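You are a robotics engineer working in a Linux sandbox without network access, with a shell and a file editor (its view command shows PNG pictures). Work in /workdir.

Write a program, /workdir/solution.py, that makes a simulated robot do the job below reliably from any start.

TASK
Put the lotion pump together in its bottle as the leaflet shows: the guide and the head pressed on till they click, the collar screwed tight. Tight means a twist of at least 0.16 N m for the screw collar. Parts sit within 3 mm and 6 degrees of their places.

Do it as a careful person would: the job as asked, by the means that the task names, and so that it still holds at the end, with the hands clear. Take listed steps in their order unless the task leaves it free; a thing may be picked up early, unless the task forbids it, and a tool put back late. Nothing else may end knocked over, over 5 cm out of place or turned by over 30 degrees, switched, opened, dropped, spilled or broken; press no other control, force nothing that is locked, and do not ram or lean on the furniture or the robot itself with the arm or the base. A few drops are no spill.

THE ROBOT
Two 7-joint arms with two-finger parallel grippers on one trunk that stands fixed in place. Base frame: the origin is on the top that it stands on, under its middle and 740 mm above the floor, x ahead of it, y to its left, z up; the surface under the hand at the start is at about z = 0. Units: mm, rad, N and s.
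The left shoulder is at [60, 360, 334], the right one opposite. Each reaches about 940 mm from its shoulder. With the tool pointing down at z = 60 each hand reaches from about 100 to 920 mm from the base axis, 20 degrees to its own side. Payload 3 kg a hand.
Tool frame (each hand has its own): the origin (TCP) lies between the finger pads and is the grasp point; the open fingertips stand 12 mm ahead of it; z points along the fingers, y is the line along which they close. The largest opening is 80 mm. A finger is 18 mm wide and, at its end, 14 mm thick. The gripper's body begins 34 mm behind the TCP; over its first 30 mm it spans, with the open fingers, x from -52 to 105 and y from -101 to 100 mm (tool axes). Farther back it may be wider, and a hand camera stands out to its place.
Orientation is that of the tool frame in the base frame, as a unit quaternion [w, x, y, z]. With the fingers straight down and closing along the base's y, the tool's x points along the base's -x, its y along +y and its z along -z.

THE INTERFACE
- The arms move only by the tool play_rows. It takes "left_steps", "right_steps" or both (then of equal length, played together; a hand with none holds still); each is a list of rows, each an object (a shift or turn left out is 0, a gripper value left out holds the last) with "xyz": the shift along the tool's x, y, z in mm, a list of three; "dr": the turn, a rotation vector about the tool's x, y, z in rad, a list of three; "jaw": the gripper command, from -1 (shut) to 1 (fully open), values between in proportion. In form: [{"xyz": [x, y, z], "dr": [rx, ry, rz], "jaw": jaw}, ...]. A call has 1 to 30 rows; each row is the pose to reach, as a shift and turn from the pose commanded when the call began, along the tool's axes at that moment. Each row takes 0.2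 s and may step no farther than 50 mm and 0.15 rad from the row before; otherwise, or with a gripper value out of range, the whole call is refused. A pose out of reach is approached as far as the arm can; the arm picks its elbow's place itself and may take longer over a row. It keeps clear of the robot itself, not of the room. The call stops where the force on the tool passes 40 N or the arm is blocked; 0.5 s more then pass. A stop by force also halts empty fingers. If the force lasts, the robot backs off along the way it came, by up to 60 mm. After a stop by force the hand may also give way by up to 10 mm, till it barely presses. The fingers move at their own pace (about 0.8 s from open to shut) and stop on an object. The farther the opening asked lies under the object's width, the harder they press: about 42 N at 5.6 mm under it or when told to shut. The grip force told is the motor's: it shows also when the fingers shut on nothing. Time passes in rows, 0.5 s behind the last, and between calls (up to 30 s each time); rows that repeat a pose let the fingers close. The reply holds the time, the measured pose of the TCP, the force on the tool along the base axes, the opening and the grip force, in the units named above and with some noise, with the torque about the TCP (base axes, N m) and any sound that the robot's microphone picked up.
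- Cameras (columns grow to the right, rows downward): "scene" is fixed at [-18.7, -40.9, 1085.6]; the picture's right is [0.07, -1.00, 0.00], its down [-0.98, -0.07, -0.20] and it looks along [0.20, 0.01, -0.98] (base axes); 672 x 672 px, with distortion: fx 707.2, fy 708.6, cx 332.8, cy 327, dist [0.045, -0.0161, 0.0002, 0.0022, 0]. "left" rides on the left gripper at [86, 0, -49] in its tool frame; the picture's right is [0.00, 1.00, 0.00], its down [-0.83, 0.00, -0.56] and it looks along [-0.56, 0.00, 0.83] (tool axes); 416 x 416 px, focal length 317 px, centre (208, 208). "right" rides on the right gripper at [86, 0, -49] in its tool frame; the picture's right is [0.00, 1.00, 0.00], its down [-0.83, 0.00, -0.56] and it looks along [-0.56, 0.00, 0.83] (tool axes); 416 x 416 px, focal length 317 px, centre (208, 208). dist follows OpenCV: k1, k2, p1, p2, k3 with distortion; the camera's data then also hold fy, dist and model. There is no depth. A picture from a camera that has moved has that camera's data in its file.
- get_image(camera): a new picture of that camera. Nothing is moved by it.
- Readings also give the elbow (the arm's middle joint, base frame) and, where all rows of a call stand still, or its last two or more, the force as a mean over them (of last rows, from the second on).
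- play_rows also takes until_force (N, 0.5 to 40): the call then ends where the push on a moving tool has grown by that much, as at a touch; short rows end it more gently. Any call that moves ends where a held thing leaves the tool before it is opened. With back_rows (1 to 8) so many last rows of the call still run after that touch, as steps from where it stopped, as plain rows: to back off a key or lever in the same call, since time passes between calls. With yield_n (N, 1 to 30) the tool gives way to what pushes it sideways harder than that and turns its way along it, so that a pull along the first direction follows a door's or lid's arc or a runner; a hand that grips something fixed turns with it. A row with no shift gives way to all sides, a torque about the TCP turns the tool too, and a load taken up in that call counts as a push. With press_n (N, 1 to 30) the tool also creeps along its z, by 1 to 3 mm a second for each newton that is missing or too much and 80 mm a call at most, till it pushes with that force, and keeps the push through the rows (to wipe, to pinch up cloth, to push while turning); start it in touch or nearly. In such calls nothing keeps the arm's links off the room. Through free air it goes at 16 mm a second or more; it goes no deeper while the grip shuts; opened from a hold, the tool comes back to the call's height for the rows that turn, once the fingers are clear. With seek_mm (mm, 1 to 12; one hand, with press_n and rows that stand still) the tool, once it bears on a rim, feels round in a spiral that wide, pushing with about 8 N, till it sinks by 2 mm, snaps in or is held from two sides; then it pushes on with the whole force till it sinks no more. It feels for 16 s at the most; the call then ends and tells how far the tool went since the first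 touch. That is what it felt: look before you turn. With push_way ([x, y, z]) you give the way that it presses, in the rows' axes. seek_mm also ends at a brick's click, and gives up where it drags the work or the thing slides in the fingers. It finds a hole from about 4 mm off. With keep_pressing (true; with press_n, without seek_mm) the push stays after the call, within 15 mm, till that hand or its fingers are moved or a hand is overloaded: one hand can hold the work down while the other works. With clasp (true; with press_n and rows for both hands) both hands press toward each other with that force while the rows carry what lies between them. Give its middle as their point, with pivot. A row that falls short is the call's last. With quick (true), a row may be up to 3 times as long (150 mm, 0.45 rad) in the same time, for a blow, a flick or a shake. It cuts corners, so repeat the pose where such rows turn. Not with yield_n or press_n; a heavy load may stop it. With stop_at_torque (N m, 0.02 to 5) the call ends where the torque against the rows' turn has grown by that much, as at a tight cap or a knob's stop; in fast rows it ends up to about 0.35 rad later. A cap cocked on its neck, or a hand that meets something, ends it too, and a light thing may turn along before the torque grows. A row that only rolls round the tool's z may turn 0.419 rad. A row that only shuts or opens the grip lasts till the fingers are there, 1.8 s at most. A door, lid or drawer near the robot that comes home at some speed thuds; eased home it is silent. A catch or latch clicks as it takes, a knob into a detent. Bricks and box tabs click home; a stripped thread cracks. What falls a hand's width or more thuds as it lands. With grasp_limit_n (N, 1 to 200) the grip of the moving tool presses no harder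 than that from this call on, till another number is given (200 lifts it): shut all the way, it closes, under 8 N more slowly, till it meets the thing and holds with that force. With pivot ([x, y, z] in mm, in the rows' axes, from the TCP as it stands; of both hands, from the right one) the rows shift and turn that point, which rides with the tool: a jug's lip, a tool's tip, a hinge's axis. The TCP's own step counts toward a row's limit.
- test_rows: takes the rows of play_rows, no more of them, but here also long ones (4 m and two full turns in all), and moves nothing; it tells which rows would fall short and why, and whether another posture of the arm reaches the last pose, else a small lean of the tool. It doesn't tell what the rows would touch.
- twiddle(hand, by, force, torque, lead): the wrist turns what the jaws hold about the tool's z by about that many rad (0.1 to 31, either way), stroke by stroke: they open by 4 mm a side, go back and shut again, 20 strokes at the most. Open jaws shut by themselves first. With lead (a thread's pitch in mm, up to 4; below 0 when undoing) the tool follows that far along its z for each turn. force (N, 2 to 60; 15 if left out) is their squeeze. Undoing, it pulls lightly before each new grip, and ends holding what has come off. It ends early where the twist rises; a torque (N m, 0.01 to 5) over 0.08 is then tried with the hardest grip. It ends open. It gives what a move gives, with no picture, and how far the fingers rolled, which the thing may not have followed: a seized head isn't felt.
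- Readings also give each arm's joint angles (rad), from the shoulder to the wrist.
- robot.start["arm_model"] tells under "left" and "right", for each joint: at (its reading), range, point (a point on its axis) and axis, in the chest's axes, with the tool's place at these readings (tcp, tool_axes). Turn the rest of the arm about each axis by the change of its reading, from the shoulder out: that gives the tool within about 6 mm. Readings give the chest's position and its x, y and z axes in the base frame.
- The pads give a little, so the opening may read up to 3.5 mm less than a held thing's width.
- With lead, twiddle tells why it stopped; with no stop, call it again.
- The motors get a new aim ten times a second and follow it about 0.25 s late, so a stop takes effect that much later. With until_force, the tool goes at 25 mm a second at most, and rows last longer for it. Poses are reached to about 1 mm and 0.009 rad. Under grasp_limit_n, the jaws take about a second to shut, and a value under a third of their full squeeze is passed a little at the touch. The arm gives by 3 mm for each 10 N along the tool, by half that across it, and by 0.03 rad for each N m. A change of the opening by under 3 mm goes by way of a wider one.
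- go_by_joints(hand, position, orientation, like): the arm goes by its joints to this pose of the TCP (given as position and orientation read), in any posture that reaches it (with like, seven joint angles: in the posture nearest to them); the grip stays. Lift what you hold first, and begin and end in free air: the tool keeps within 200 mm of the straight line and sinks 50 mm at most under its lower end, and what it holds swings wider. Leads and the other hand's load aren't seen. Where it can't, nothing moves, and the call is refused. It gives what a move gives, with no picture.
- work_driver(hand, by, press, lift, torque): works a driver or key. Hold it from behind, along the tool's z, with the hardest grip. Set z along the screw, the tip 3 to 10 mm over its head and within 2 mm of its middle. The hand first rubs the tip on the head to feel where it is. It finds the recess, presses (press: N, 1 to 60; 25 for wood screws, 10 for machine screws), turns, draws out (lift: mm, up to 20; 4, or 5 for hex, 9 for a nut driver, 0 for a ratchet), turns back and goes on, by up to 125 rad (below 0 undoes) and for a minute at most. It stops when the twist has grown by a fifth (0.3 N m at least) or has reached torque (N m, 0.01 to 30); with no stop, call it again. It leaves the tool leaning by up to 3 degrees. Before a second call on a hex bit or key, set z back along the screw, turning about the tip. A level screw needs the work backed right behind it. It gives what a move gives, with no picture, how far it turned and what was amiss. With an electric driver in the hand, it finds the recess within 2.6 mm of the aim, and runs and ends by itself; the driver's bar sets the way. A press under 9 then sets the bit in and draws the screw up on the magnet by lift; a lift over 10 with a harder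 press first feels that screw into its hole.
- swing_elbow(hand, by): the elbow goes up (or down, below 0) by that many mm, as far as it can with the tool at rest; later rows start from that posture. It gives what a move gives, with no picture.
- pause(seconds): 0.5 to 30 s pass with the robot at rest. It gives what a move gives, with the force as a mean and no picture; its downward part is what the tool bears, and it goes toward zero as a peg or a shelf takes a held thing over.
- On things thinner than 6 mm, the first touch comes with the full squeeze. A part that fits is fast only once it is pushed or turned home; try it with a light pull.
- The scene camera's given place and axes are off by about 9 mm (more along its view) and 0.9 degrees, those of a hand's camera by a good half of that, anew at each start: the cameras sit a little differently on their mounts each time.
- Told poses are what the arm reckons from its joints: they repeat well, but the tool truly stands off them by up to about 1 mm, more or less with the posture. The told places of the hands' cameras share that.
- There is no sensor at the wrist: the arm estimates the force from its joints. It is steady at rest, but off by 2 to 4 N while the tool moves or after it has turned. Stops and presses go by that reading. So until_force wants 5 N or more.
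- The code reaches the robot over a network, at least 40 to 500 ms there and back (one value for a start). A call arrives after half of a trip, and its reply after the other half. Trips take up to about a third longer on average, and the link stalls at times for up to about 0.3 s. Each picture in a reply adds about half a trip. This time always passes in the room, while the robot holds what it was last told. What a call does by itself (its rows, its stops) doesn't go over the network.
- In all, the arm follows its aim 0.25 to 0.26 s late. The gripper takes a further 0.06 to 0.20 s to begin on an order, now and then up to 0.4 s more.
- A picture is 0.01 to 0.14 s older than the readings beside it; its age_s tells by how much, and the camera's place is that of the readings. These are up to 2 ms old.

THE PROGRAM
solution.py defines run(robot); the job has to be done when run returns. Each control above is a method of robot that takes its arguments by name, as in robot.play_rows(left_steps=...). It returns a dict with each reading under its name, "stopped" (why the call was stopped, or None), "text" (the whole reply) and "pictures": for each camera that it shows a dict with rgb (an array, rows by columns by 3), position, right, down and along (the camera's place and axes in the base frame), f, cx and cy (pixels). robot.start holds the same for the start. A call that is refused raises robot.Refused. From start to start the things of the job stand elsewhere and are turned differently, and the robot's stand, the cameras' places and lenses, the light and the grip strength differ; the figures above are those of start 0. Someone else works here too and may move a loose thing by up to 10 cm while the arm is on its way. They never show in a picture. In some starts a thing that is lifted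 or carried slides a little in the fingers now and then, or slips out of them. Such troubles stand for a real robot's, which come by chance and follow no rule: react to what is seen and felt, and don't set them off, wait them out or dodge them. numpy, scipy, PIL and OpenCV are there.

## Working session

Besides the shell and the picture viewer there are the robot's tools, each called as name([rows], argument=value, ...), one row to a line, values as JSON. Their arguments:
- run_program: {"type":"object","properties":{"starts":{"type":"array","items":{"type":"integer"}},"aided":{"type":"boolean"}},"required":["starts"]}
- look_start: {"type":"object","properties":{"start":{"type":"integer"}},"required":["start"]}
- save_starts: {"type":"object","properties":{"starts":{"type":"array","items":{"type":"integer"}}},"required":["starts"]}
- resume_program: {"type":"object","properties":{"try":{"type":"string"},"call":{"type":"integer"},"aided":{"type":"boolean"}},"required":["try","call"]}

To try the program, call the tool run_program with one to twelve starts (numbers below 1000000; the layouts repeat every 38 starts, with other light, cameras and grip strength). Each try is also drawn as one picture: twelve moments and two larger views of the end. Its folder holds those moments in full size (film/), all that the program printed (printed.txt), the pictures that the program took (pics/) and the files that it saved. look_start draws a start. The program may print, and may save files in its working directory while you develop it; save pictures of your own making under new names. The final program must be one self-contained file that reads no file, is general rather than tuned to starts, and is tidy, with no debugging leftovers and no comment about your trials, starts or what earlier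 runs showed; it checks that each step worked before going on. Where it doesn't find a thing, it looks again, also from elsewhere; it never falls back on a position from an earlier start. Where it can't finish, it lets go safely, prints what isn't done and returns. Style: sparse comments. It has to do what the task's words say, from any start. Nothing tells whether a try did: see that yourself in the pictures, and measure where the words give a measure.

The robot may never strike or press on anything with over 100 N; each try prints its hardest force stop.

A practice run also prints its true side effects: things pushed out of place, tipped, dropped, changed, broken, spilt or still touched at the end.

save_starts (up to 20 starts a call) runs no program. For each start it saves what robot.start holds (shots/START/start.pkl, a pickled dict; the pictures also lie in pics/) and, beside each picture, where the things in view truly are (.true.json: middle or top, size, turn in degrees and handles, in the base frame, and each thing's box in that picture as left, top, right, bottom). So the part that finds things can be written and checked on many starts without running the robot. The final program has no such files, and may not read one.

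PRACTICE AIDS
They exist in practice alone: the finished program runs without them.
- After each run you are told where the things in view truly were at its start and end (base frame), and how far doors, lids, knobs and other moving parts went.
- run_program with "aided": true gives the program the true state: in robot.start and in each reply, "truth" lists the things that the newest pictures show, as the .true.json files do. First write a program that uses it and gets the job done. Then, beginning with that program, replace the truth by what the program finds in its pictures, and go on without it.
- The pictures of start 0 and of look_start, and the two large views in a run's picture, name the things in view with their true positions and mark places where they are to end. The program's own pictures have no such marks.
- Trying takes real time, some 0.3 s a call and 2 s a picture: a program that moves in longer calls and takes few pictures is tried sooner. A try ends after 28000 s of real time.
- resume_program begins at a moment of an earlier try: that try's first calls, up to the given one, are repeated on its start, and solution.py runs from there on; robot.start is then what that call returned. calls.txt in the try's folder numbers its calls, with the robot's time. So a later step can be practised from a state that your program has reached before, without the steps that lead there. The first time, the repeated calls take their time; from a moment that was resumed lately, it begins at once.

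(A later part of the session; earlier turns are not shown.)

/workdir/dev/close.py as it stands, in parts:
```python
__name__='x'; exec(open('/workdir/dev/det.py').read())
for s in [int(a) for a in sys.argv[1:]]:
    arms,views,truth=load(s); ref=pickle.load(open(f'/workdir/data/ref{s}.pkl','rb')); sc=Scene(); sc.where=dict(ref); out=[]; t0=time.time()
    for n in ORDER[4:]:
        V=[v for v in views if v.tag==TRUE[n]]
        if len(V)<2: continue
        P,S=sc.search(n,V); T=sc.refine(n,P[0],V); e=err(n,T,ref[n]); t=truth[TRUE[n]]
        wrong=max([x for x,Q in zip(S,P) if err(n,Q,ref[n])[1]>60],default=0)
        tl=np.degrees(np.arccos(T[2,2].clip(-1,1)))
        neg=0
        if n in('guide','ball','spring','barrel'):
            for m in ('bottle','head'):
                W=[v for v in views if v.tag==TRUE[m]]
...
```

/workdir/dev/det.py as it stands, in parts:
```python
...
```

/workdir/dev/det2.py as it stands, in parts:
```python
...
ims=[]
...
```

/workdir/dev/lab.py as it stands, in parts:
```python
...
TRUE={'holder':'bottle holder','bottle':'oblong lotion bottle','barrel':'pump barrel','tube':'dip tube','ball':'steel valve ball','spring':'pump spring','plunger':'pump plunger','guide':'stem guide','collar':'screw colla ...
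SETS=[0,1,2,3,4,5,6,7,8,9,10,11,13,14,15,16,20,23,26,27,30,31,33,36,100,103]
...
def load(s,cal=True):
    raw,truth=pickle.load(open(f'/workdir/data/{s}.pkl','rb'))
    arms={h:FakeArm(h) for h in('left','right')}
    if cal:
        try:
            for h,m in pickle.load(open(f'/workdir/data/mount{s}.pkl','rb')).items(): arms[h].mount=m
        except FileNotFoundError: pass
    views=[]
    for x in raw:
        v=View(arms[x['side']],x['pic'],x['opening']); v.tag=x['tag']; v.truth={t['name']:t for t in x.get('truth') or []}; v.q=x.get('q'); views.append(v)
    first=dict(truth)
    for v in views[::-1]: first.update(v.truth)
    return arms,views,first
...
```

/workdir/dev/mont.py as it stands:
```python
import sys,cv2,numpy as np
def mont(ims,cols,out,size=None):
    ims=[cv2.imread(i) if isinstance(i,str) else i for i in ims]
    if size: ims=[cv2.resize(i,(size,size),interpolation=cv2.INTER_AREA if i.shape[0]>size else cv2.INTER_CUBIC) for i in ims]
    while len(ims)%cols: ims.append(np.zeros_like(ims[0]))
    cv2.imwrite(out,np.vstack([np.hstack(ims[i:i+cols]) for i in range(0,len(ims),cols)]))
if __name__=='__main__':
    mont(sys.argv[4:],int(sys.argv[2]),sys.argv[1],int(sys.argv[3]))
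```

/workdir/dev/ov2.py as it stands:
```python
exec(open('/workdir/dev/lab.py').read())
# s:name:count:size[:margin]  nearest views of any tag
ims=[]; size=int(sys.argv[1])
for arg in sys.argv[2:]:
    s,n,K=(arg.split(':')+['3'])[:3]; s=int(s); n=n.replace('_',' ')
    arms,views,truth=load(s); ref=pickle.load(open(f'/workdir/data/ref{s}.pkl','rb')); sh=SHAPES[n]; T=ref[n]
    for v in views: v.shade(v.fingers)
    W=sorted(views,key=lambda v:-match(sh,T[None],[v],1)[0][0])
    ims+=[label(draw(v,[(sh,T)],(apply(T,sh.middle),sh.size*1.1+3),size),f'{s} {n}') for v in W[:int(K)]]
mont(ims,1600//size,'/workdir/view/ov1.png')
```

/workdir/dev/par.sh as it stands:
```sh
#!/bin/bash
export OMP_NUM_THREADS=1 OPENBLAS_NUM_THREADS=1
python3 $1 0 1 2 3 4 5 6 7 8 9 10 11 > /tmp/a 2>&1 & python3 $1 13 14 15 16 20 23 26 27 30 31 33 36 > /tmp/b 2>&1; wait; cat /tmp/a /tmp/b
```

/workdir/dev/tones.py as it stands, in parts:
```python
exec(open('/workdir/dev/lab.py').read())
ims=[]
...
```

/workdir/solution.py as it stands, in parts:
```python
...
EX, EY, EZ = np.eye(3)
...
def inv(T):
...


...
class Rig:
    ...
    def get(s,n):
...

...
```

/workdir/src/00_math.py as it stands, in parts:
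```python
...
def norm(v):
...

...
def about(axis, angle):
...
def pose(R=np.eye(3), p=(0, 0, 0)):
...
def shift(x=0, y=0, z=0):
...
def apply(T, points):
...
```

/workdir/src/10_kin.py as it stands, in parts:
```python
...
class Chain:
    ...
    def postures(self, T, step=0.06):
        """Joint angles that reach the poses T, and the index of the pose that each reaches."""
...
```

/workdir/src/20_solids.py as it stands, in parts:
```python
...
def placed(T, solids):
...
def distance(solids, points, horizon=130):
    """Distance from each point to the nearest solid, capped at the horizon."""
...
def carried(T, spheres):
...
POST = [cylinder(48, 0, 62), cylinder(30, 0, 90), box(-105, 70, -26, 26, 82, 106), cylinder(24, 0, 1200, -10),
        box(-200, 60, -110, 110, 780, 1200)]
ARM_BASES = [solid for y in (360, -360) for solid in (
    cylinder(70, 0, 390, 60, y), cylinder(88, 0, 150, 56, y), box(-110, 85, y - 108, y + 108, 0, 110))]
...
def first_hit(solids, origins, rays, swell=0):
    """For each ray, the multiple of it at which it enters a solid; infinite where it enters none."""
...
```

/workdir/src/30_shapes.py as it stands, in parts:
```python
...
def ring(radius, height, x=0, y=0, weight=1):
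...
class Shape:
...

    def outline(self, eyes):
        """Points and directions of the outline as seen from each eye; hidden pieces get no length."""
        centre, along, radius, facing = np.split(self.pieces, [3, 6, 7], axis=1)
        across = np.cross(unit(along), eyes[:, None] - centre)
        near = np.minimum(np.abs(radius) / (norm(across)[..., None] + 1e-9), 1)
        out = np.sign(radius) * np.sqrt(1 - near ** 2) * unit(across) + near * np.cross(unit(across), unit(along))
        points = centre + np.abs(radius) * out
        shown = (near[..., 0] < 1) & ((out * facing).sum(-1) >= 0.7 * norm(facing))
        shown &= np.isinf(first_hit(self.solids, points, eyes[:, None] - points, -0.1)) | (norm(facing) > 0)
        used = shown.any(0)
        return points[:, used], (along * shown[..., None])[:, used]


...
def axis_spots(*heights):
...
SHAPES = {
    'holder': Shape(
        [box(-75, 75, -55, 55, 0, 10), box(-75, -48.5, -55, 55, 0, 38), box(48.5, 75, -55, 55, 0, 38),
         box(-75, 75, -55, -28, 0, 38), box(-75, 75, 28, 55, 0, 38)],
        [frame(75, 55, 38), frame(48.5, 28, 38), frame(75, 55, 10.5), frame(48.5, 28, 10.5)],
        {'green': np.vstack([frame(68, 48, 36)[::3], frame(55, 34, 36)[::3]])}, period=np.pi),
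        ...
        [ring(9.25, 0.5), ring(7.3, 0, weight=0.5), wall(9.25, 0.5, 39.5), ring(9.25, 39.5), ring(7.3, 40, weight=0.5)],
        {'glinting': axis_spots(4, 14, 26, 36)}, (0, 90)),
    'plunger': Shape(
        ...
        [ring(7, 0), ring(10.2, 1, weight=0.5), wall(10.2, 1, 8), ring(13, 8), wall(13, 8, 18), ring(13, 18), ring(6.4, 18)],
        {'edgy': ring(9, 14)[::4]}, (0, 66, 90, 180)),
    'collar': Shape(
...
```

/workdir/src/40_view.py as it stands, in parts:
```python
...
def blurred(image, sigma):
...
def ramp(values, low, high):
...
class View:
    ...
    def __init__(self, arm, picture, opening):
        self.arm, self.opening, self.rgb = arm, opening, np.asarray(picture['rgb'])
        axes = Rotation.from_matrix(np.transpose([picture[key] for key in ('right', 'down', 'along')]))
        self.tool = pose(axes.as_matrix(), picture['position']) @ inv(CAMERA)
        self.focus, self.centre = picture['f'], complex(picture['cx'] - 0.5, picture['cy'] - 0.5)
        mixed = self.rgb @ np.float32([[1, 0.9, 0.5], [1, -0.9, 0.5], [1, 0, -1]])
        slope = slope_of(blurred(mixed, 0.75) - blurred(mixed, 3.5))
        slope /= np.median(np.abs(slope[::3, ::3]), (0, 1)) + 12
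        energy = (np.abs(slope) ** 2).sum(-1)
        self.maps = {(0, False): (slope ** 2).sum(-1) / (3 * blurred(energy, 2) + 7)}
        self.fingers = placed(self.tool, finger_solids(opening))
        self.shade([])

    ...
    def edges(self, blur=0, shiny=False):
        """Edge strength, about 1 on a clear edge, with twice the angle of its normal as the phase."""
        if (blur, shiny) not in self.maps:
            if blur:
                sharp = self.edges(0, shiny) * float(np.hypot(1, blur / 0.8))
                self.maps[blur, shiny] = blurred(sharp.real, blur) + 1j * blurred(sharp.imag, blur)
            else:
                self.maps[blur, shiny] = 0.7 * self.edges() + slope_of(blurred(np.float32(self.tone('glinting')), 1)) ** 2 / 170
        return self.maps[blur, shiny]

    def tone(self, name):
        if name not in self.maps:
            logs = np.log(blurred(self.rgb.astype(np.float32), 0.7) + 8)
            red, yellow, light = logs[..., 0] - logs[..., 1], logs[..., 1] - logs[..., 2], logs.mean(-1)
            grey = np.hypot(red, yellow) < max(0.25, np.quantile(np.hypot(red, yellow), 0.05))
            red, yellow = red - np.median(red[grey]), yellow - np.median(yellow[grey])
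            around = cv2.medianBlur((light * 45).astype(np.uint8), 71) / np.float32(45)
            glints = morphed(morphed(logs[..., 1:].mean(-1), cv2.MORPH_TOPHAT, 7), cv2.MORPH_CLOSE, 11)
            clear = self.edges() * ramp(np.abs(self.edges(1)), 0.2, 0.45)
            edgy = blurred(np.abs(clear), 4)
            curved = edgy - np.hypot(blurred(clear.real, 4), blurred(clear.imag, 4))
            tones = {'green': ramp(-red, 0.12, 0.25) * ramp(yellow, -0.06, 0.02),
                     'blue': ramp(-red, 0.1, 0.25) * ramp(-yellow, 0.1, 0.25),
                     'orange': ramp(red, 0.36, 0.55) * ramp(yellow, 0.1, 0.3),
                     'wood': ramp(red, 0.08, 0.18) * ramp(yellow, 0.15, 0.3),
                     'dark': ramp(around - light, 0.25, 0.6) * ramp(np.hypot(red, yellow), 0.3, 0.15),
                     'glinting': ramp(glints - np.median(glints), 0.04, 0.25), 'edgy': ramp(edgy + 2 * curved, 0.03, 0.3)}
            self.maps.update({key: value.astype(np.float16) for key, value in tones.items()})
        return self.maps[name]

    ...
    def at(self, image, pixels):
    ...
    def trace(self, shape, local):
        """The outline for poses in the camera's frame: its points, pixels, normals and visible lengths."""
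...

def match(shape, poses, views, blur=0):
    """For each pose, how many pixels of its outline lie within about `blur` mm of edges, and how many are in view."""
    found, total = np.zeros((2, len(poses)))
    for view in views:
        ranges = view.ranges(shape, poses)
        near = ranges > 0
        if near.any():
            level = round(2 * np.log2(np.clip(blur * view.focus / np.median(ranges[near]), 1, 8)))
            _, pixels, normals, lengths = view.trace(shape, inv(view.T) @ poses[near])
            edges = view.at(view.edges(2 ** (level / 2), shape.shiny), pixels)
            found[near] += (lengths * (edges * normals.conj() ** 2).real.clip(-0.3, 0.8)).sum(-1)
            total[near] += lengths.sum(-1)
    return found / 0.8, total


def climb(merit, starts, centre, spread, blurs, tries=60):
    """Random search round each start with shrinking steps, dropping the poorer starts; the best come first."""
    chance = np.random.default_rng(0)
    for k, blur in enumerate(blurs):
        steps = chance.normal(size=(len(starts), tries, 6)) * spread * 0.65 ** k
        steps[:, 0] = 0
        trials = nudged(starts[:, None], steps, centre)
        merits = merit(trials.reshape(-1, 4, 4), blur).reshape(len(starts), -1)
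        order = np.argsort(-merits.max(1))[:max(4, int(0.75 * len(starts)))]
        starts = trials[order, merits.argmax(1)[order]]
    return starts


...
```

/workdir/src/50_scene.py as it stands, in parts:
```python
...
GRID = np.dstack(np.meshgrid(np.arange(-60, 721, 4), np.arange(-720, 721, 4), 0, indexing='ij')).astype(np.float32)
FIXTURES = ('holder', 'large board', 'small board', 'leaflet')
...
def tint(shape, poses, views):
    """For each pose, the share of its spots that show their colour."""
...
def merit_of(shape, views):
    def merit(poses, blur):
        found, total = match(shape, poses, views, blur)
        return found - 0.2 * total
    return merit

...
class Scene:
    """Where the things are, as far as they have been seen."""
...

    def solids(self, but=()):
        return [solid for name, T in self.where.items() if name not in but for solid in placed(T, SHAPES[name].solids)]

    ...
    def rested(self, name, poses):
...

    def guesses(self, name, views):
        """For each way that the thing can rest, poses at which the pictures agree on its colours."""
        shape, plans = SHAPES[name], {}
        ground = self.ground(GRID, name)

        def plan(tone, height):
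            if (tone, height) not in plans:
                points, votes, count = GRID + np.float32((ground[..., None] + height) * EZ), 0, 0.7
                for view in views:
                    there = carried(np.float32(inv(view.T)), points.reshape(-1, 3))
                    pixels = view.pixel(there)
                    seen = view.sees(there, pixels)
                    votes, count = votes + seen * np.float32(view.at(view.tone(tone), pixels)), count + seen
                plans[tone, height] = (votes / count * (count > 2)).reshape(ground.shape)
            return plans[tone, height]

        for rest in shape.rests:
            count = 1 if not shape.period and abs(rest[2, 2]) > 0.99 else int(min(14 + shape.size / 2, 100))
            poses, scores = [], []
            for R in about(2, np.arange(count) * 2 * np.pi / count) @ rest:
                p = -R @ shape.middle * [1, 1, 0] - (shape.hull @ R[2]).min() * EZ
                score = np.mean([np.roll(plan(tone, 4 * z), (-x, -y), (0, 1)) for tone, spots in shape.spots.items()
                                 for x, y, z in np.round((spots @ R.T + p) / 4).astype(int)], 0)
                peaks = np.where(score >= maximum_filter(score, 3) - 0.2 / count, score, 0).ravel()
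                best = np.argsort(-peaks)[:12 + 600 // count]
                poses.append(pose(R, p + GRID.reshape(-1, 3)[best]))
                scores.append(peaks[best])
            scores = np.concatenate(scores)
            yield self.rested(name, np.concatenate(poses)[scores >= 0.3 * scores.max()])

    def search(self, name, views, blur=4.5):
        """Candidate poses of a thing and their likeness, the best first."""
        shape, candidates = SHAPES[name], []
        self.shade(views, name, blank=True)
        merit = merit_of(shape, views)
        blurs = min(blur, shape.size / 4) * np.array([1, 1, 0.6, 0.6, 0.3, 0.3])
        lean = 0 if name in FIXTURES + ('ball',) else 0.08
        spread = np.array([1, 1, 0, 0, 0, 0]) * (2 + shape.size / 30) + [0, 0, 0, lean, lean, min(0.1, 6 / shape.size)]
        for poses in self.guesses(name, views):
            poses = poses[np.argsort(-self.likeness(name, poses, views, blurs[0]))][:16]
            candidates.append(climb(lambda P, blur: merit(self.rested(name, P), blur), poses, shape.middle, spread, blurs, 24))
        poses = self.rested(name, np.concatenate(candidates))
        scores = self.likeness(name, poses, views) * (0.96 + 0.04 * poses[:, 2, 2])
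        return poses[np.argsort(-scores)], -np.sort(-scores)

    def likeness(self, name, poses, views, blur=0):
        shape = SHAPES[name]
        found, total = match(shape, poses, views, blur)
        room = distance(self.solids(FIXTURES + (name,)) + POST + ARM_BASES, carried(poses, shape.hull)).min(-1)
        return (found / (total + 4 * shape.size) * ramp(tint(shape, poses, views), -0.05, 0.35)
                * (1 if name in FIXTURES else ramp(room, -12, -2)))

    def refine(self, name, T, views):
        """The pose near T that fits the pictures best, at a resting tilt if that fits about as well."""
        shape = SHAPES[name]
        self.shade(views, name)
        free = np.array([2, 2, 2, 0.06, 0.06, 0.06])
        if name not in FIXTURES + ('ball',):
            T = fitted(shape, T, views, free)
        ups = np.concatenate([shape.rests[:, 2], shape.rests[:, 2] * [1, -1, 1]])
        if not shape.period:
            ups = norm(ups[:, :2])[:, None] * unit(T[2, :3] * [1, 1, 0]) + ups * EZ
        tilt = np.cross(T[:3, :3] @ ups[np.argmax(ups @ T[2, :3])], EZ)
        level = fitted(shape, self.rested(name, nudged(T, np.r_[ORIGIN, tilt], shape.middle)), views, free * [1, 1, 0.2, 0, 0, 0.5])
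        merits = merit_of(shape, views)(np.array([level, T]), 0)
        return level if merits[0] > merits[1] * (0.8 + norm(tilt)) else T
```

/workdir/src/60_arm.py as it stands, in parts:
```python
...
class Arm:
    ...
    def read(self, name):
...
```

View /workdir/view/ov.png

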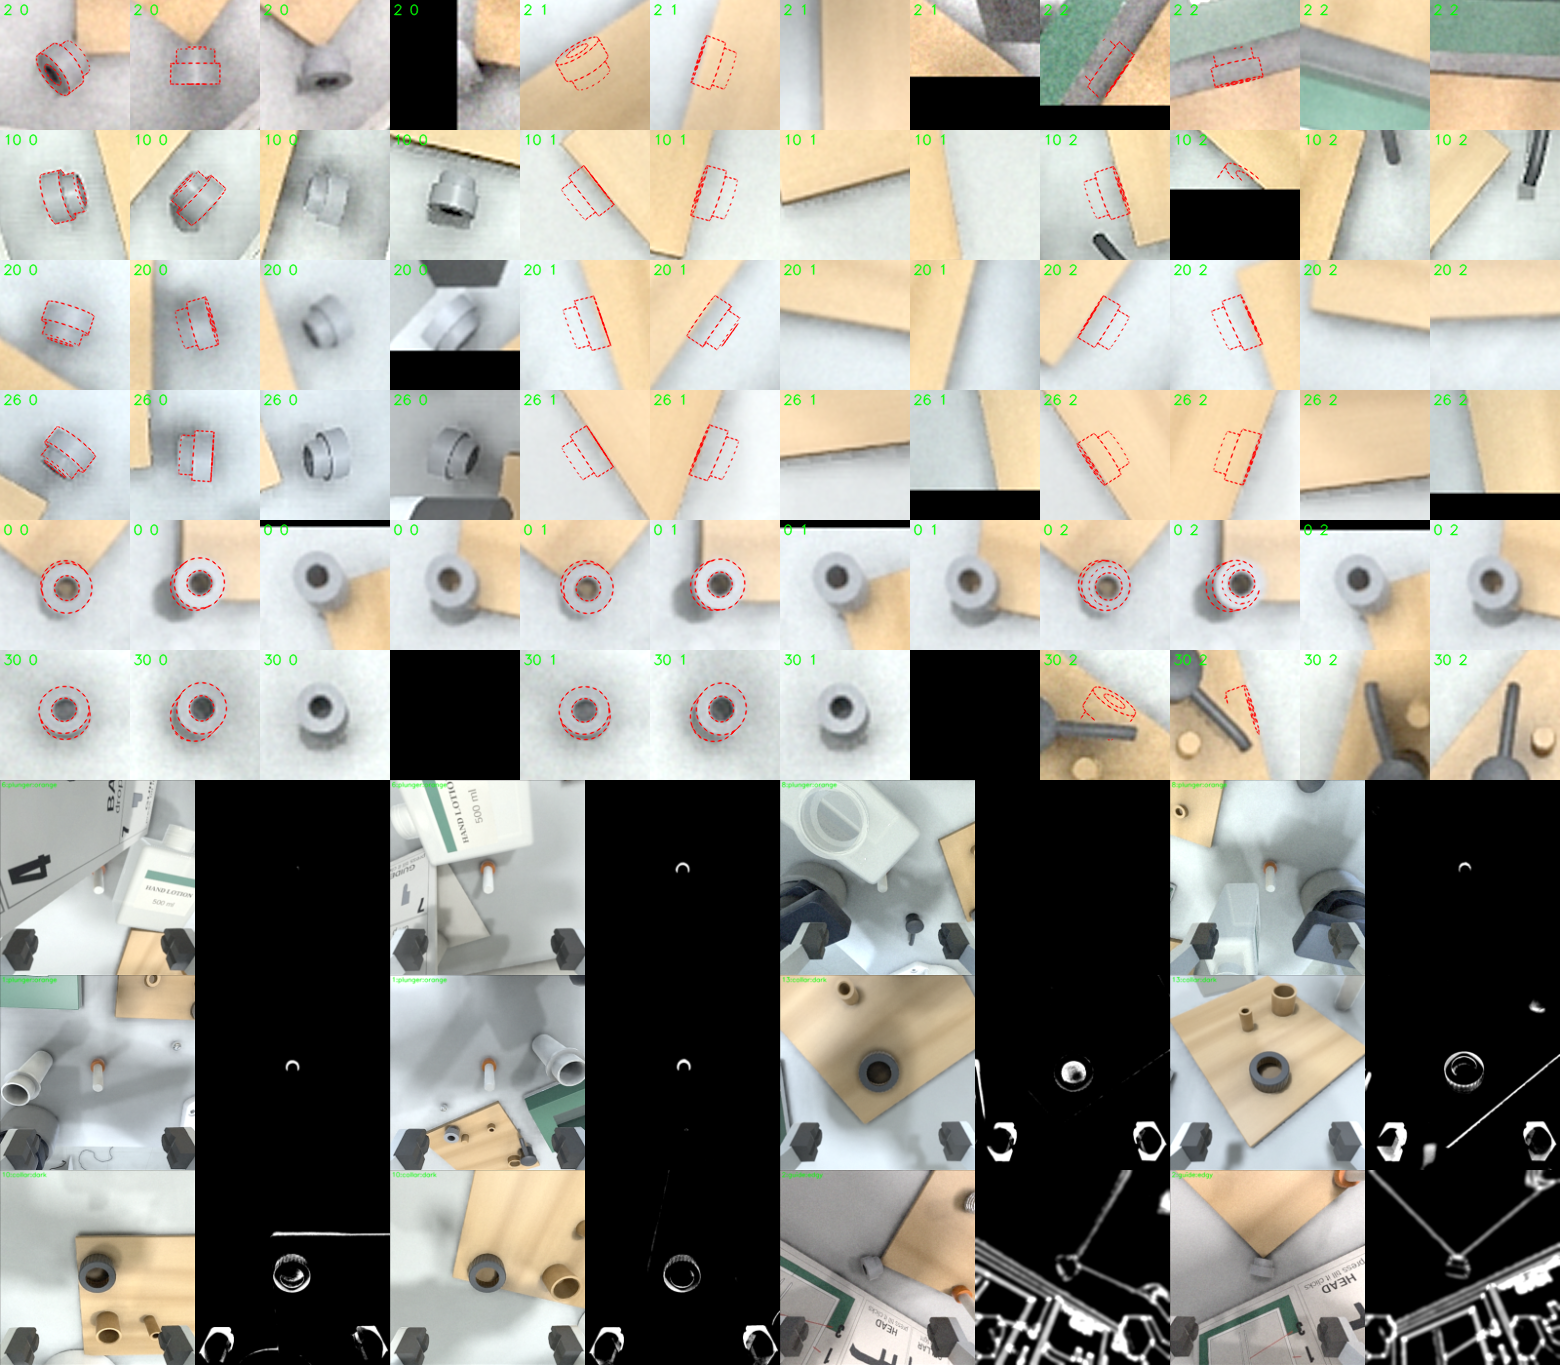

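```bash
cd /workdir && python3 - <<'E'
s=open('src/40_view.py').read()
s=s.replace("cv2.medianBlur((light * 45).astype(np.uint8), 71)","cv2.medianBlur((light * 45).astype(np.uint8), 181)")
a=s.index('def match('); b=s.index('def climb(')
s=s[:a]+'''def match(shape, poses, views, blur=0, strict=0):
    """For each pose, how many pixels of its outline lie within about `blur` mm of edges, and how many are in view.

    Strictness discounts edges that all run one way."""
    found, total = np.zeros((2, len(poses)))
    for view in views:
        ranges = view.ranges(shape, poses)
        near = ranges > 0
        if near.any():
            level = round(2 * np.log2(np.clip(blur * view.focus / np.median(ranges[near]), 1, 8)))
            _, pixels, normals, lengths = view.trace(shape, inv(view.T) @ poses[near])
            phases = normals.conj() ** 2
            edges = (view.at(view.edges(2 ** (level / 2), shape.shiny), pixels) * phases).real.clip(-0.3, 0.8) / 0.8
            hits, length = (lengths * edges).sum(-1), lengths.sum(-1)
            found[near] += hits - strict * np.abs((lengths * phases * (edges - (hits / (length + 1))[:, None])).sum(-1))
            total[near] += length
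    return found, total


'''+s[b:]
open('src/40_view.py','w').write(s)
s=open('src/50_scene.py').read()
s=s.replace("found, total = match(shape, poses, views, blur)\n        room","found, total = match(shape, poses, views, blur, strict=1.3)\n        room")
s=s.replace('''        for rest in shape.rests:
            count = 1 if not shape.period and abs(rest[2, 2]) > 0.99 else int(min(14 + shape.size / 2, 100))
            poses, scores = [], []
            for R in about(2, np.arange(count) * 2 * np.pi / count) @ rest:
                p = -R @ shape.middle * [1, 1, 0] - (shape.hull @ R[2]).min() * EZ
                score = np.mean([np.roll(plan(tone, 4 * z), (-x, -y), (0, 1)) for tone, spots in shape.spots.items()
                                 for x, y, z in np.round((spots @ R.T + p) / 4).astype(int)], 0)
                peaks = np.where(score >= maximum_filter(score, 3) - 0.2 / count, score, 0).ravel()
                best = np.argsort(-peaks)[:12 + 600 // count]
                poses.append(pose(R, p + GRID.reshape(-1, 3)[best]))
''','''        for turns in shape.postures():
            poses, scores = [], []
            for T in turns:
                score = np.mean([np.roll(plan(tone, 4 * z), (-x, -y), (0, 1)) for tone, spots in shape.spots.items()
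                                 for x, y, z in np.round(apply(T, spots) / 4).astype(int)], 0)
                peaks = np.where(score >= maximum_filter(score, 3) - 0.2 / len(turns), score, 0).ravel()
                best = np.argsort(-peaks)[:30 + 600 // len(turns)]
                poses.append(pose(p=GRID.reshape(-1, 3)[best]) @ T)
''')
s=s.replace('''    def search(self, name, views, blur=4.5):
''','''    def around(self, name, T):
        shape = SHAPES[name]
        steps = np.arange(-10, 11, 1.25 if shape.size < 10 else 2.5)
        places = pose(p=apply(T, shape.middle) + list(itertools.product(steps, steps, [0])))
        return [self.rested(name, (places[:, None] @ turns).reshape(-1, 4, 4)) for turns in shape.postures()] + [T[None]]

    def search(self, name, views, near=None, blur=4.5):
''').replace("for poses in self.guesses(name, views):","for poses in self.guesses(name, views) if near is None else self.around(name, near):")
open('src/50_scene.py','w').write(s)
s=open('src/30_shapes.py').read()
s=s.replace('''    def outline(self, eyes):
        """Points and''','''    def postures(self):
        """For each resting tilt, poses turned all round with their middle over the origin."""
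        for rest in self.rests:
            count = 1 if not self.period and abs(rest[2, 2]) > 0.99 else int(min(14 + self.size / 2, 100))
            R = about(2, np.arange(count) * 2 * np.pi / count) @ rest
            yield pose(R, -R @ self.middle * [1, 1, 0] - (self.hull @ rest[2]).min() * EZ)

    def outline(self, eyes):
        """Points and''')
s=s.replace("{'edgy': ring(9, 14)[::4]}","{'edgy': ring(12, 14)[::4]}")
open('src/30_shapes.py','w').write(s)
s=open('dev/close.py').read()
s=s.replace("P,S=sc.search(n,V);","P,S=sc.search(n,V,shift(3,-4)@ref[n],2.5);")
open('dev/close.py','w').write(s)
E
dev/par.sh dev/det.py | sed 's/hol.*bot/bot/'; dev/par.sh dev/close.py
```

```text
0 bot 59/4 col 63/0 hea 49/0 tub 47/4 plu 35/1 bar 55/11 gui 44/12 spr 23/0 bal 19/1 16s
1 bot 55/15 col 55/0 **BAD 1,173 rank 2** hea 40/0 tub 51/-0 plu 23/1 bar 54/11 gui 56/0 spr 27/0 bal 19/2 13s
2 bot 49/11 col 57/0 **BAD 1,178 rank 3** hea 46/0 tub 41/2 plu 44/3 bar 42/11 gui 16/16 **BAD 753,111 rank None** spr 36/0 bal 12/2 13s
3 bot 51/6 col 56/0 hea 40/0 tub 49/3 plu 49/1 bar 51/6 gui 35/13 spr 21/0 bal 22/0 14s
4 bot 48/7 col 58/0 hea 44/0 tub 46/2 plu 39/3 bar 43/7 gui 40/14 spr 27/0 bal 39/-2 14s
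5 bot 49/13 col 73/0 hea 49/0 tub 42/5 plu 50/-0 bar 37/7 gui 35/4 spr 35/12 bal 28/-0 14s
6 bot 42/11 col 52/0 hea 44/0 tub 42/1 plu 25/1 bar 43/9 gui 30/5 spr 19/0 bal 26/1 13s
7 bot 56/12 col 66/0 hea 47/0 tub 45/2 plu 31/0 bar 50/5 gui 38/10 spr 21/0 bal 26/-1 14s
8 bot 42/7 col 58/0 hea 43/0 tub 29/4 plu 29/0 bar 48/10 gui 56/0 spr 10/3 bal 20/2 14s
9 bot 47/13 col 60/0 **BAD 2,175 rank 4** hea 44/0 tub 42/3 plu 41/5 bar 57/8 gui 58/0 spr 32/0 bal 21/1 17s
10 bot 55/6 col 69/0 hea 52/0 tub 47/4 plu 50/2 bar 46/7 gui 28/9 spr 26/0 bal 47/9 16s
11 bot 53/13 col 63/0 **BAD 1,177 rank 4** hea 49/0 tub 46/2 plu 47/3 bar 55/8 gui 44/19 spr 44/0 bal 20/1 14s
13 bot 49/18 col 68/0 hea 49/0 tub 40/1 plu 31/2 bar 51/5 gui 32/12 spr 13/0 bal 15/-1 15s
14 bot 53/10 col 66/0 hea 51/0 tub 32/10 plu 45/15 bar 44/12 gui 40/16 spr 43/2 bal 24/2 16s
15 bot 53/12 col 59/0 hea 41/0 tub 46/2 plu 43/5 bar 43/10 gui 65/0 spr 26/0 bal 24/0 15s
16 bot 45/6 col 58/0 **BAD 1,178 rank 3** hea 41/0 tub 40/2 plu 38/5 bar 50/12 gui 42/16 spr 21/0 bal 40/-0 14s
20 bot 51/9 col 59/0 **BAD 1,178 rank 3** hea 43/0 tub 51/4 plu 26/1 bar 56/6 gui 17/16 **BAD 4,94 rank None** spr 19/-1 bal 37/0 14s
23 bot 46/7 col 55/0 hea 39/0 tub 44/7 plu 33/2 bar 44/8 gui 39/19 spr 34/0 bal 36/-3 16s
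26 bot 58/11 col 52/0 hea 55/0 tub 37/2 plu 47/5 bar 34/7 gui 25/1 spr 29/0 bal 24/0 16s
27 bot 51/19 col 62/0 hea 49/0 tub 47/8 plu 34/2 bar 57/8 gui 65/0 spr 38/0 bal 20/3 14s
30 bot 52/18 col 49/0 hea 49/0 tub 34/7 plu 27/1 bar 52/7 gui 35/16 spr 25/1 bal 13/2 14s
31 bot 39/23 col 65/0 hea 45/0 tub 43/5 plu 43/16 bar 40/18 gui 36/14 spr 24/0 bal 24/1 15s
33 bot 49/8 col 56/0 hea 42/0 tub 39/2 plu 47/9 bar 52/8 gui 47/6 spr 42/0 bal 19/-1 15s
36 bot 44/11 col 72/0 hea 45/0 tub 49/3 plu 26/1 bar 43/12 gui 36/10 spr 4/4 **BAD 27,71 rank None** bal 23/0 15s
0 bot 55/9 col 54/35 hea 42/22 gui 53/29/n21 bal 34/0 4s
1 bot 53/4 col 41/27 hea 47/19 tub 43/10 plu 48/2 bar 35/16/n6 gui 69/35/n28 spr 53/19/n1 **1.5,0** 7s
2 bot 51/12 col 58/39 hea 32/15 tub 52/11 plu 34/6 gui 16/10/n21 spr 33/14/n0 bal 33/0/n0 5s
3 bot 46/8 col 53/35 hea 41/19 tub 49/10 plu 46/4 bar 46/18/n3 gui 41/27/n36 bal 41/0/n1 6s
4 bot 47/8 col 59/39 hea 44/16 tub 55/10 2s
5 bot 50/5 hea 41/23 plu 47/4 gui 53/26/n12 **2.1,0** spr 39/8/n1 4s
6 bot 47/5 **2.0,1** hea 46/18 tub 54/14 plu 42/5 bar 35/11/n5 gui 5/2/n9 bal 30/0/n1 6s
7 bot 44/5 hea 46/21 tub 44/7 plu 47/2 bar 51/25/n10 spr 27/10/n2 **2.2,2** T2/0 bal 37/0/n1 5s
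8 bot 34/2 col 46/33 tub 47/11 plu 35/7 gui 60/30/n12 spr 41/17/n1 bal 43/0/n1 4s
9 bot 56/9 tub 63/17 plu 48/5 bar 51/25/n10 gui 72/39/n17 4s
10 bot 48/10 col 66/48 hea 43/22 tub 53/12 plu 48/4 bar 45/20/n6 gui 43/22/n20 spr 37/5/n2 **2.1,0** bal 48/0/n2 7s
11 bot 46/9 col 61/46 hea 48/25 plu 48/4 bar 45/19/n5 gui 53/30/n13 spr 38/16/n3 **1.6,0** 6s
13 bot 47/7 **1.8,2** col 57/43 hea 41/24 tub 56/13 plu 53/10 bar 59/23/n14 gui 40/29/n14 spr 30/10/n0 bal 20/0/n1 7s
14 bot 42/6 col 60/36 hea 50/22 tub 39/1 **2.4,2** plu 45/1 bar 47/10/n12 gui 38/21/n16 **1.9,0** spr 47/6/n1 bal 45/0/n0 8s
15 bot 52/11 col 62/47 hea 56/18 tub 59/12 plu 46/5 bar 48/18/n13 gui 69/40/n12 spr 50/13/n0 bal 43/0/n0 7s
16 bot 38/7 col 57/42 hea 43/26 tub 54/12 plu 46/2 bar 45/15/n7 gui 48/33/n12 spr 29/20/n1 bal 43/0/n1 7s
20 bot 49/7 col 62/51 hea 45/24 tub 61/12 plu 50/2 bar 51/27/n16 gui 43/23/n18 spr 30/5 bal 38/0 7s
23 bot 45/4 col 47/27 hea 41/13 tub 62/13 plu 46/1 bar 33/2/n7 gui 46/27/n9 spr 40/12/n2 bal 40/0 6s
26 bot 50/7 col 63/43 T19/21 hea 59/29 tub 56/13 plu 53/8 bar 55/28/n10 gui 40/21/n13 spr 41/15/n0 bal 51/0/n0 6s
27 bot 49/8 col 63/45 tub 58/12 plu 48/2 bar 55/21/n4 gui 56/34/n16 spr 38/15/n0 **2.2,0** bal 46/0 5s
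30 bot 48/9 T93/90 col 51/34 hea 42/21 tub 33/3 plu 42/2 bar 51/18/n3 gui 44/32/n16 spr 37/12/n1 bal 30/0/n0 6s
31 bot 41/7 col 62/50 hea 38/25 tub 50/11 plu 45/1 bar 48/15/n6 gui 43/27/n12 spr 24/9/n0 bal 29/0 6s
33 bot 44/4 col 49/33 hea 52/24 tub 51/10 bar 54/23/n2 gui 64/32/n13 spr 46/13/n0 bal 38/0/n0 6s
36 bot 40/6 col 64/41 hea 51/20 tub 63/8 plu 50/3 bar 36/4/n7 gui 48/26/n8 spr 18/8/n1 **3.5,8** bal 22/0/n1 6s
```

```bash
cd /workdir && python3 - <<'E'
s=open('src/50_scene.py').read()
a=s.index('    def solids('); b=s.index('    def guesses(')
s=s[:a]+'''    def solids(self, but=(), above=0):
        return [solid for name, T in self.where.items() if name not in but for solid in placed(T, SHAPES[name].solids)
                if name not in FIXTURES or solid[0][2, 3] + solid[1][2] > above]

    def ground(self, points, name):
        slabs = [] if name in FIXTURES else [solid for solid in self.solids(set(SHAPES) - set(FIXTURES[:3])) if not solid[2]]
        return np.maximum(101 - first_hit(slabs, points * [1, 1, 0] + 100 * EZ, -EZ, -1), 0)

    def rested(self, name, poses):
        hull = carried(poses, SHAPES[name].hull)
        return pose(p=(self.ground(hull, name) - hull[..., 2]).max(-1)[..., None] * EZ) @ poses

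    def shade(self, views, name, blank=False):
        solids = POST + ARM_BASES + self.solids([name], above=9.5)
        for view in views:
            view.shade([] if blank else view.fingers + solids, view.fingers + solids if blank else [])

'''+s[b:]
a=s.index('        room = distance('); b=s.index('    def refine(')
s=s[:a]+'''        score = found / (total + 4 * shape.size)
        if 'edgy' not in shape.spots:
            score *= ramp(tint(shape, poses, views), -0.05, 0.35)
        if name not in FIXTURES:
            others = self.solids([name], above=9.5) + POST + ARM_BASES
            score *= ramp(distance(others, carried(poses, shape.hull)).min(-1), -12, -2)
        return score

'''+s[b:]
open('src/50_scene.py','w').write(s)
E
python3 dev/det2.py 2:guide:2 36:spring:2 20:guide:2 6:guide:2; python3 dev/ov2.py 260 2:guide:2 6:guide:2 36:spring:2;  python3 -c "
import cv2,numpy as np
a=cv2.imread('view/ov.png');b=cv2.imread('view/ov1.png');cv2.imwrite('view/ov.png',np.vstack([a,b]))"; python3 dev/close.py 2 3 6 36
```

```text
2 guide ref [ 414.3  -412.23   10.31] [ 0.58 -0.72  0.38] [0.33] [463.4] [0.73] [0.21]
2 guide 1 [ 414.63 -412.14    9.43] [ 0.58 -0.74  0.35] [0.33] [471.78] [0.74] [0.2]
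2 guide 2 [226.34 308.5    0.07] [0.01 0.   1.  ] [0.29] [393.68] [0.59] [0.17]
36 spring ref [ 181.3  -408.42    2.7 ] [-0.93 -0.33  0.13] [0.19] [377.5] [0.42] [0.07]
36 spring 1 [ 182.84 -400.01   15.72] [-0.93 -0.37  0.01] [0.2] [371.12] [0.13] [0.03]
36 spring 2 [ 144.07 -412.02   17.17] [ 0.96  0.21 -0.2 ] [0.23] [362.36] [0.07] [0.02]
20 guide ref [ 178.75 -133.47   12.66] [-0.95 -0.3   0.01] [0.29] [452.1] [0.78] [0.18]
20 guide 1 [ 166.29 -135.57    0.72] [ 0.07 -0.03  1.  ] [0.24] [541.78] [0.59] [0.17]
20 guide 2 [205.32 -97.89  22.14] [ 0.01  1.   -0.02] [0.28] [703.58] [0.59] [0.16]
6 guide ref [ 330.52 -146.52    9.41] [ 0.76 -0.52  0.38] [0.42] [734.9] [0.94] [0.32]
6 guide 1 [ 331.07 -146.83    9.16] [ 0.74 -0.52  0.43] [0.42] [740.78] [0.94] [0.32]
6 guide 2 [213.69  13.31  21.72] [-1.    0.02  0.02] [0.27] [836.17] [0.49] [0.06]
2 bot 51/11 col 58/39 hea 32/15 tub 52/11 plu 34/3 gui 29/14/n26 spr 33/14/n0 bal 33/0/n0 5s
3 bot 46/9 col 53/35 hea 41/19 tub 49/9 plu 46/4 bar 52/30/n12 gui 41/28/n35 bal 41/0/n1 6s
6 bot 46/8 **2.0,1** hea 46/18 tub 54/14 plu 42/5 bar 43/22/n15 gui 16/9/n12 bal 30/0/n1 5s
36 bot 40/9 col 64/41 hea 51/20 tub 63/10 plu 50/3 bar 55/11/n8 gui 47/29/n10 spr 18/8/n1 **3.5,8** bal 22/0/n1 6s
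```

View /workdir/view/ov.png

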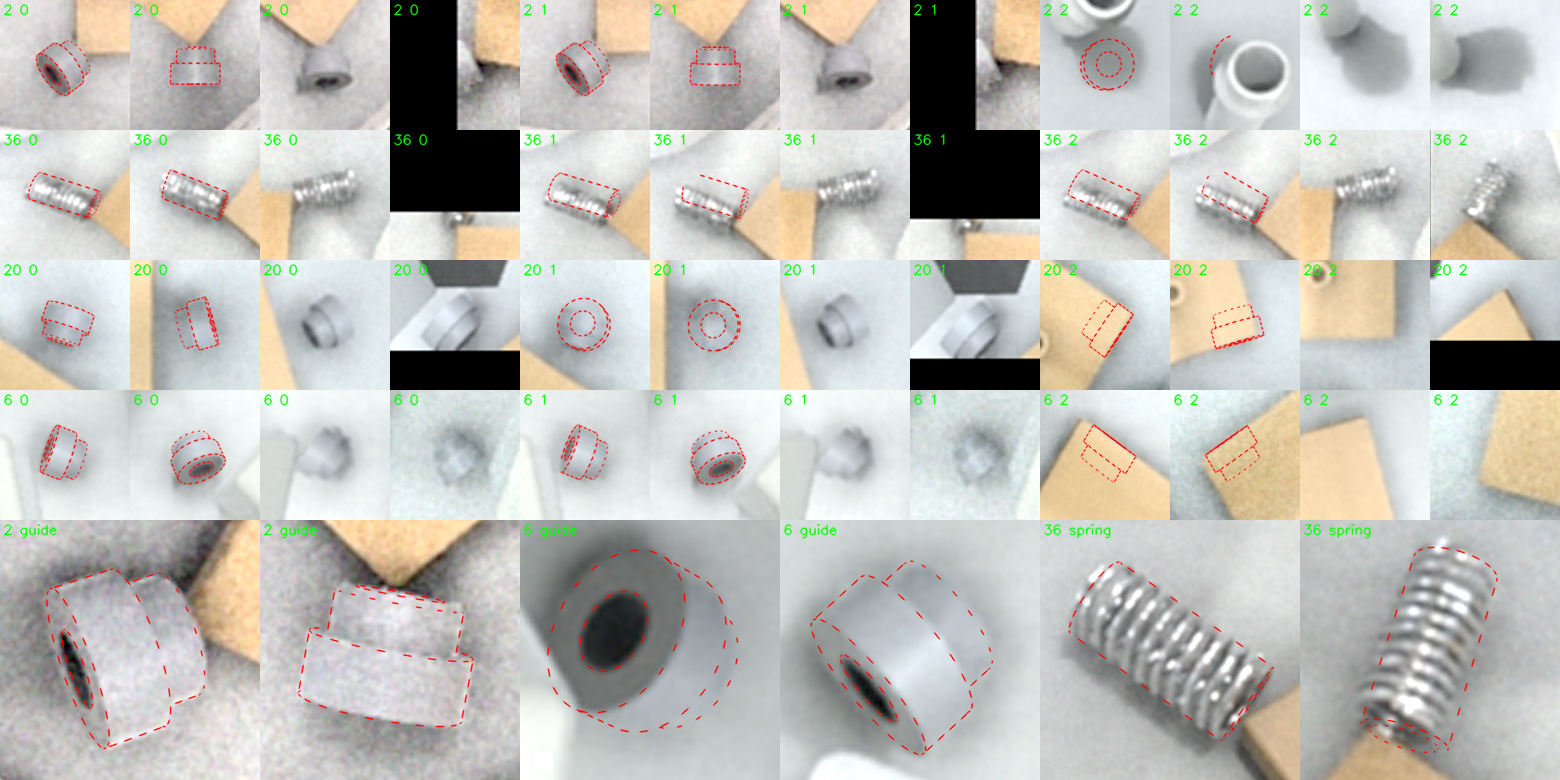

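```bash
cd /workdir && python3 - <<'E'
s=open('src/50_scene.py').read()
s=s.replace("score *= ramp(distance(others, carried(poses, shape.hull)).min(-1), -12, -2)","score *= ramp(distance(others, carried(poses, np.vstack([shape.hull, shape.middle / 2]))).min(-1), -7, -2)")
s=s.replace("        return found - 0.2 * total\n","        return found * (0.3 + tint(shape, poses, views)) if shape.shiny else found - 0.2 * total\n")
open('src/50_scene.py','w').write(s)
s=open('src/30_shapes.py').read()
s=s.replace("{'glinting': axis_spots(4, 14, 26, 36)}","{'glinting': np.vstack([ring(4, height)[::3] for height in (4, 14, 26, 36)])}")
open('src/30_shapes.py','w').write(s)
s=open('src/40_view.py').read()
s=s.replace("blurred(mixed, 0.75) - blurred(mixed, 3.5)","blurred(mixed, P_[0]) - blurred(mixed, P_[1])").replace("(0, 1)) + 12","(0, 1)) + P_[2]").replace("0.7 * self.edges()","P_[3] * self.edges()").replace("** 2 / 170","** 2 / P_[4]")
open('/tmp/40.py','w').write(s)
E
cat > dev/var.py <<'E'
__name__='x'; exec(open('/workdir/dev/det.py').read()); exec(open('/tmp/40.py').read())
for P_ in eval(sys.argv[1]):
  R={n:[] for n in('guide','spring','ball')}
  for s in SETS[:24]:
    arms,views,truth=load(s); ref=pickle.load(open(f'/workdir/data/ref{s}.pkl','rb')); sc=Scene(); sc.where=dict(ref)
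    for n in R:
        t=truth[TRUE[n]]; mid=lambda T:norm(apply(T,SHAPES[n].middle)-t['centre'])
        P,S=sc.search(n,[v for v in views if v.tag=='survey']); a=max([0]+[x for x,T in zip(S,P) if mid(T)<12]); b=max([0.01]+[x for x,T in zip(S,P) if mid(T)>25])
        V=[v for v in views if v.tag==TRUE[n]]; r=[a,a/b,np.nan,np.nan,np.nan]
        if len(V)==2:
            P,S=sc.search(n,V,shift(3,-4)@ref[n],2.5); T=sc.refine(n,P[0],V); tl=np.degrees(np.arccos(T[2,2].clip(-1,1)))
            r[2:]=S[0],mid(T),abs(tl-t['tilt'])*(n!='ball')
        R[n].append(r)
  print(P_)
  for n,r in R.items():
    r=np.array(r); print('  ',n,'survey',np.sort(r[:,0])[:3],'ratio',np.sort(r[:,1])[:4],'close',np.sort(r[:,2])[:3],'err %.2f max %.1f tilt %.1f'%(np.nanmean(r[:,3]),np.nanmax(r[:,3]),np.nanmax(r[:,4])),flush=True)
E
export OMP_NUM_THREADS=1 OPENBLAS_NUM_THREADS=1
python3 dev/var.py "[(.75,3.5,12,.7,170),(1.0,4,7,.4,130),(1.2,4,4,.25,120)]" > /tmp/a 2>&1 & python3 dev/var.py "[(.75,3.5,6,.4,130),(1.0,3,4,.7,170),(0.9,3,6,.25,120)]" > /tmp/b 2>&1; wait; cat /tmp/a /tmp/b
```

```text
(0.75, 3.5, 12, 0.7, 170)
   guide survey [0.17 0.19 0.25] ratio [1.11 1.11 1.35 1.74] close [0.16 0.29 0.38] err 1.09 max 2.0 tilt 0.0
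   spring survey [0.04 0.11 0.13] ratio [ 1.12 11.28 12.74 18.43] close [0.19 0.27 0.27] err 1.15 max 1.7 tilt 5.2
   ball survey [0.11 0.13 0.14] ratio [2.69 2.72 6.5  7.32] close [0.2  0.21 0.28] err 0.61 max 0.9 tilt 0.0
(1.0, 4, 7, 0.4, 130)
   guide survey [0.   0.18 0.21] ratio [0.   0.84 1.22 1.75] close [0.17 0.32 0.35] err 1.07 max 1.7 tilt 0.1
   spring survey [0.06 0.08 0.08] ratio [ 6.12  8.18  8.33 13.55] close [0.2  0.22 0.23] err 1.07 max 1.7 tilt 0.0
   ball survey [0.11 0.11 0.14] ratio [1.68 2.08 4.52 4.64] close [0.14 0.15 0.19] err 0.73 max 1.2 tilt 0.0
(1.2, 4, 4, 0.25, 120)
   guide survey [0.   0.18 0.2 ] ratio [0.   1.28 1.68 1.82] close [0.16 0.31 0.38] err 1.08 max 1.9 tilt 8.7
   spring survey [0.05 0.05 0.06] ratio [ 4.69  4.99  5.62 10.36] close [0.16 0.2  0.2 ] err 1.39 max 2.7 tilt 5.2
   ball survey [0.1  0.1  0.14] ratio [1.16 1.75 3.64 5.18] close [0.12 0.12 0.14] err 0.77 max 1.2 tilt 0.0
(0.75, 3.5, 6, 0.4, 130)
   guide survey [0.   0.16 0.19] ratio [0.   1.06 1.29 1.62] close [0.15 0.29 0.38] err 1.09 max 2.0 tilt 0.1
   spring survey [0.05 0.08 0.08] ratio [ 5.28  8.27  8.41 13.66] close [0.19 0.22 0.22] err 1.24 max 2.6 tilt 11.9
   ball survey [0.1  0.1  0.14] ratio [1.44 1.94 3.32 4.17] close [0.14 0.16 0.19] err 0.73 max 1.5 tilt 0.0
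(1.0, 3, 4, 0.7, 170)
   guide survey [0.   0.17 0.18] ratio [0.   1.08 1.13 1.6 ] close [0.17 0.3  0.38] err 1.09 max 1.7 tilt 0.2
   spring survey [0.06 0.11 0.13] ratio [ 1.22 11.24 13.36 18.6 ] close [0.21 0.28 0.28] err 1.18 max 3.2 tilt 13.8
   ball survey [0.11 0.12 0.15] ratio [2.71 2.77 2.87 7.22] close [0.2  0.21 0.28] err 0.66 max 1.0 tilt 0.0
(0.9, 3, 6, 0.25, 120)
   guide survey [0.   0.16 0.24] ratio [0.  1.2 1.2 2. ] close [0.17 0.29 0.36] err 1.10 max 1.9 tilt 0.1
   spring survey [0.05 0.06 0.07] ratio [ 5.02  6.01  6.83 11.08] close [0.18 0.19 0.2 ] err 1.26 max 2.2 tilt 0.0
   ball survey [0.09 0.1  0.14] ratio [1.01 1.62 3.42 4.06] close [0.11 0.12 0.15] err 0.76 max 1.3 tilt 0.0
```

```bash
cd /workdir && cat dev/phys3.py | cut -c1-220 | head -50; tail -30 solution.py | cut -c1-220; cat > dev/mv.py <<'E'
exec(open('/workdir/dev/lab.py').read())
for s in SETS:
    raw,truth=pickle.load(open(f'/workdir/data/{s}.pkl','rb')); last={}
    for i,x in enumerate(raw):
        for t in x.get('truth') or []:
            if t['name'] in last and norm(np.subtract(t['centre'],last[t['name']][0]['centre']))>2.5: print(s,t['name'],last[t['name']][1],i,x['tag'],last[t['name']][0]['centre'],t['centre'],last[t['name']][0]['yaw'],t['yaw'])
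            last[t['name']]=t,i
E
python3 dev/mv.py
```

```text
def run(robot):
    rig=Rig(robot); L,R=rig.arms['left'],rig.arms['right']
    a=L if L.T[2,3]<R.T[2,3] else R
    def step(d):
        r=a.play([{'xyz':(a.T[:3,:3].T@d).tolist()}]*3); print(r[a.side+'_position'],r[a.side+'_ft_force'],r[a.side+'_torque'],r.get('heard','')); return r.get('heard')
    step([0,0,5]); p=a.T[:2,3]
    for k in range(9):
        if step([*(p-a.T[:2,3])*1.0,-2]): return
    step([*(p-a.T[:2,3]),17]); step([*(p-a.T[:2,3]),0])
    for k in range(14):
        if step([0.7,-0.7,0]): return
def over(rig,a,H,yaws=ANY,low=150):
    Rs=[about(2,y)@about(1,a.tilt)@DOWN for y in yaws]
    O=Rs[goto(rig,a,[H[0],H[1],300],Rs,low)]; rig.loud=a.side
    return lambda z,dx=0,dy=0:pose(O,[H[0]+dx,H[1]+dy,z])
def leave(rig,a,op,*n):
    a.grip(op); a.load=np.zeros((0,4)); rig.loud=False; T=a.T
    a.move(shift(z=50)@T,40); rig.shot(a,*n); T[2,3]=300; a.move(T,40)

def pick2(rig,n,h,yaws,op,**kw):
    p,_=rig.get(n); best={}
    for a in rig.arms.values():
        C=list(itertools.product(yaws,(0,0.25,-0.25,0.5,0.8)))
        q,c=a.plan([[pose(about(2,y)@about(1,t)@DOWN,p+[0,0,h+d]) for d in(60,30,0)] for y,t in C],ROOM[1:],opening=op,keep=8)
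        best[a.side]=(c+np.array([abs(t)*5 for y,t in C])).min()
    a=rig.arms[min(best,key=best.get)]
    if a is not rig.cur: rig.cur.go(rig.cur.rest,ROOM+a.as_solids()); rig.cur=a
    pick(rig,a,n,h,yaws,op,**kw)
    return a

def run(robot):
    rig=Rig(robot); L,R=rig.arms['left'],rig.arms['right']
    a=L if L.T[2,3]<R.T[2,3] else R
    def step(d):
        r=a.play([{'xyz':(a.T[:3,:3].T@d).tolist()}]*3); print(r[a.side+'_position'],r[a.side+'_ft_force'],r[a.side+'_torque'],r.get('heard','')); return r.get('heard')
    step([0,0,5]); p=a.T[:2,3]
    for k in range(9):
        if step([*(p-a.T[:2,3])*1.0,-2]): return
    step([*(p-a.T[:2,3]),17]); step([*(p-a.T[:2,3]),0])
    for k in range(14):
        if step([0.7,-0.7,0]): return
7 bottle holder 22 23 pump barrel [215.0, 32.0, 19.0] [167.0, 23.0, 19.0] -92.0 -90.0
```

```bash
cd /workdir && ls runs | tr '\n' ' '; grep -l stop_at_torque runs/*/calls.txt dev/*.py | tr '\n' ' '; f=$(grep -l stop_at_torque runs/*/calls.txt | tail -1); cut -c1-200 $f | tail -12; grep -n -B8 -A8 stop_at_torque dev/phys*.py | cut -c1-240 | head -50; ls runs/027_start0
```

```text
002_start1 004_start0 005_start0 006_start0 007_start0 007_start3 008_start0 009_start0 009_start1 009_start10 009_start11 009_start2 009_start3 009_start4 009_start5 009_start6 009_start7 009_start8 009_start9 010_start13 010_start14 010_start15 010_start16 010_start20 010_start23 010_start26 010_start27 010_start30 010_start31 010_start33 010_start36 011_start0 012_start0 013_start0 014_start0 015_start0 016_start0 017_start0 018_start0 019_start0 020_start0 021_start0 022_start0 023_start0 024_start0 025_start0 026_start0 027_start0 calls.txt
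film
film.png
pics
printed.txt
solution.py
```

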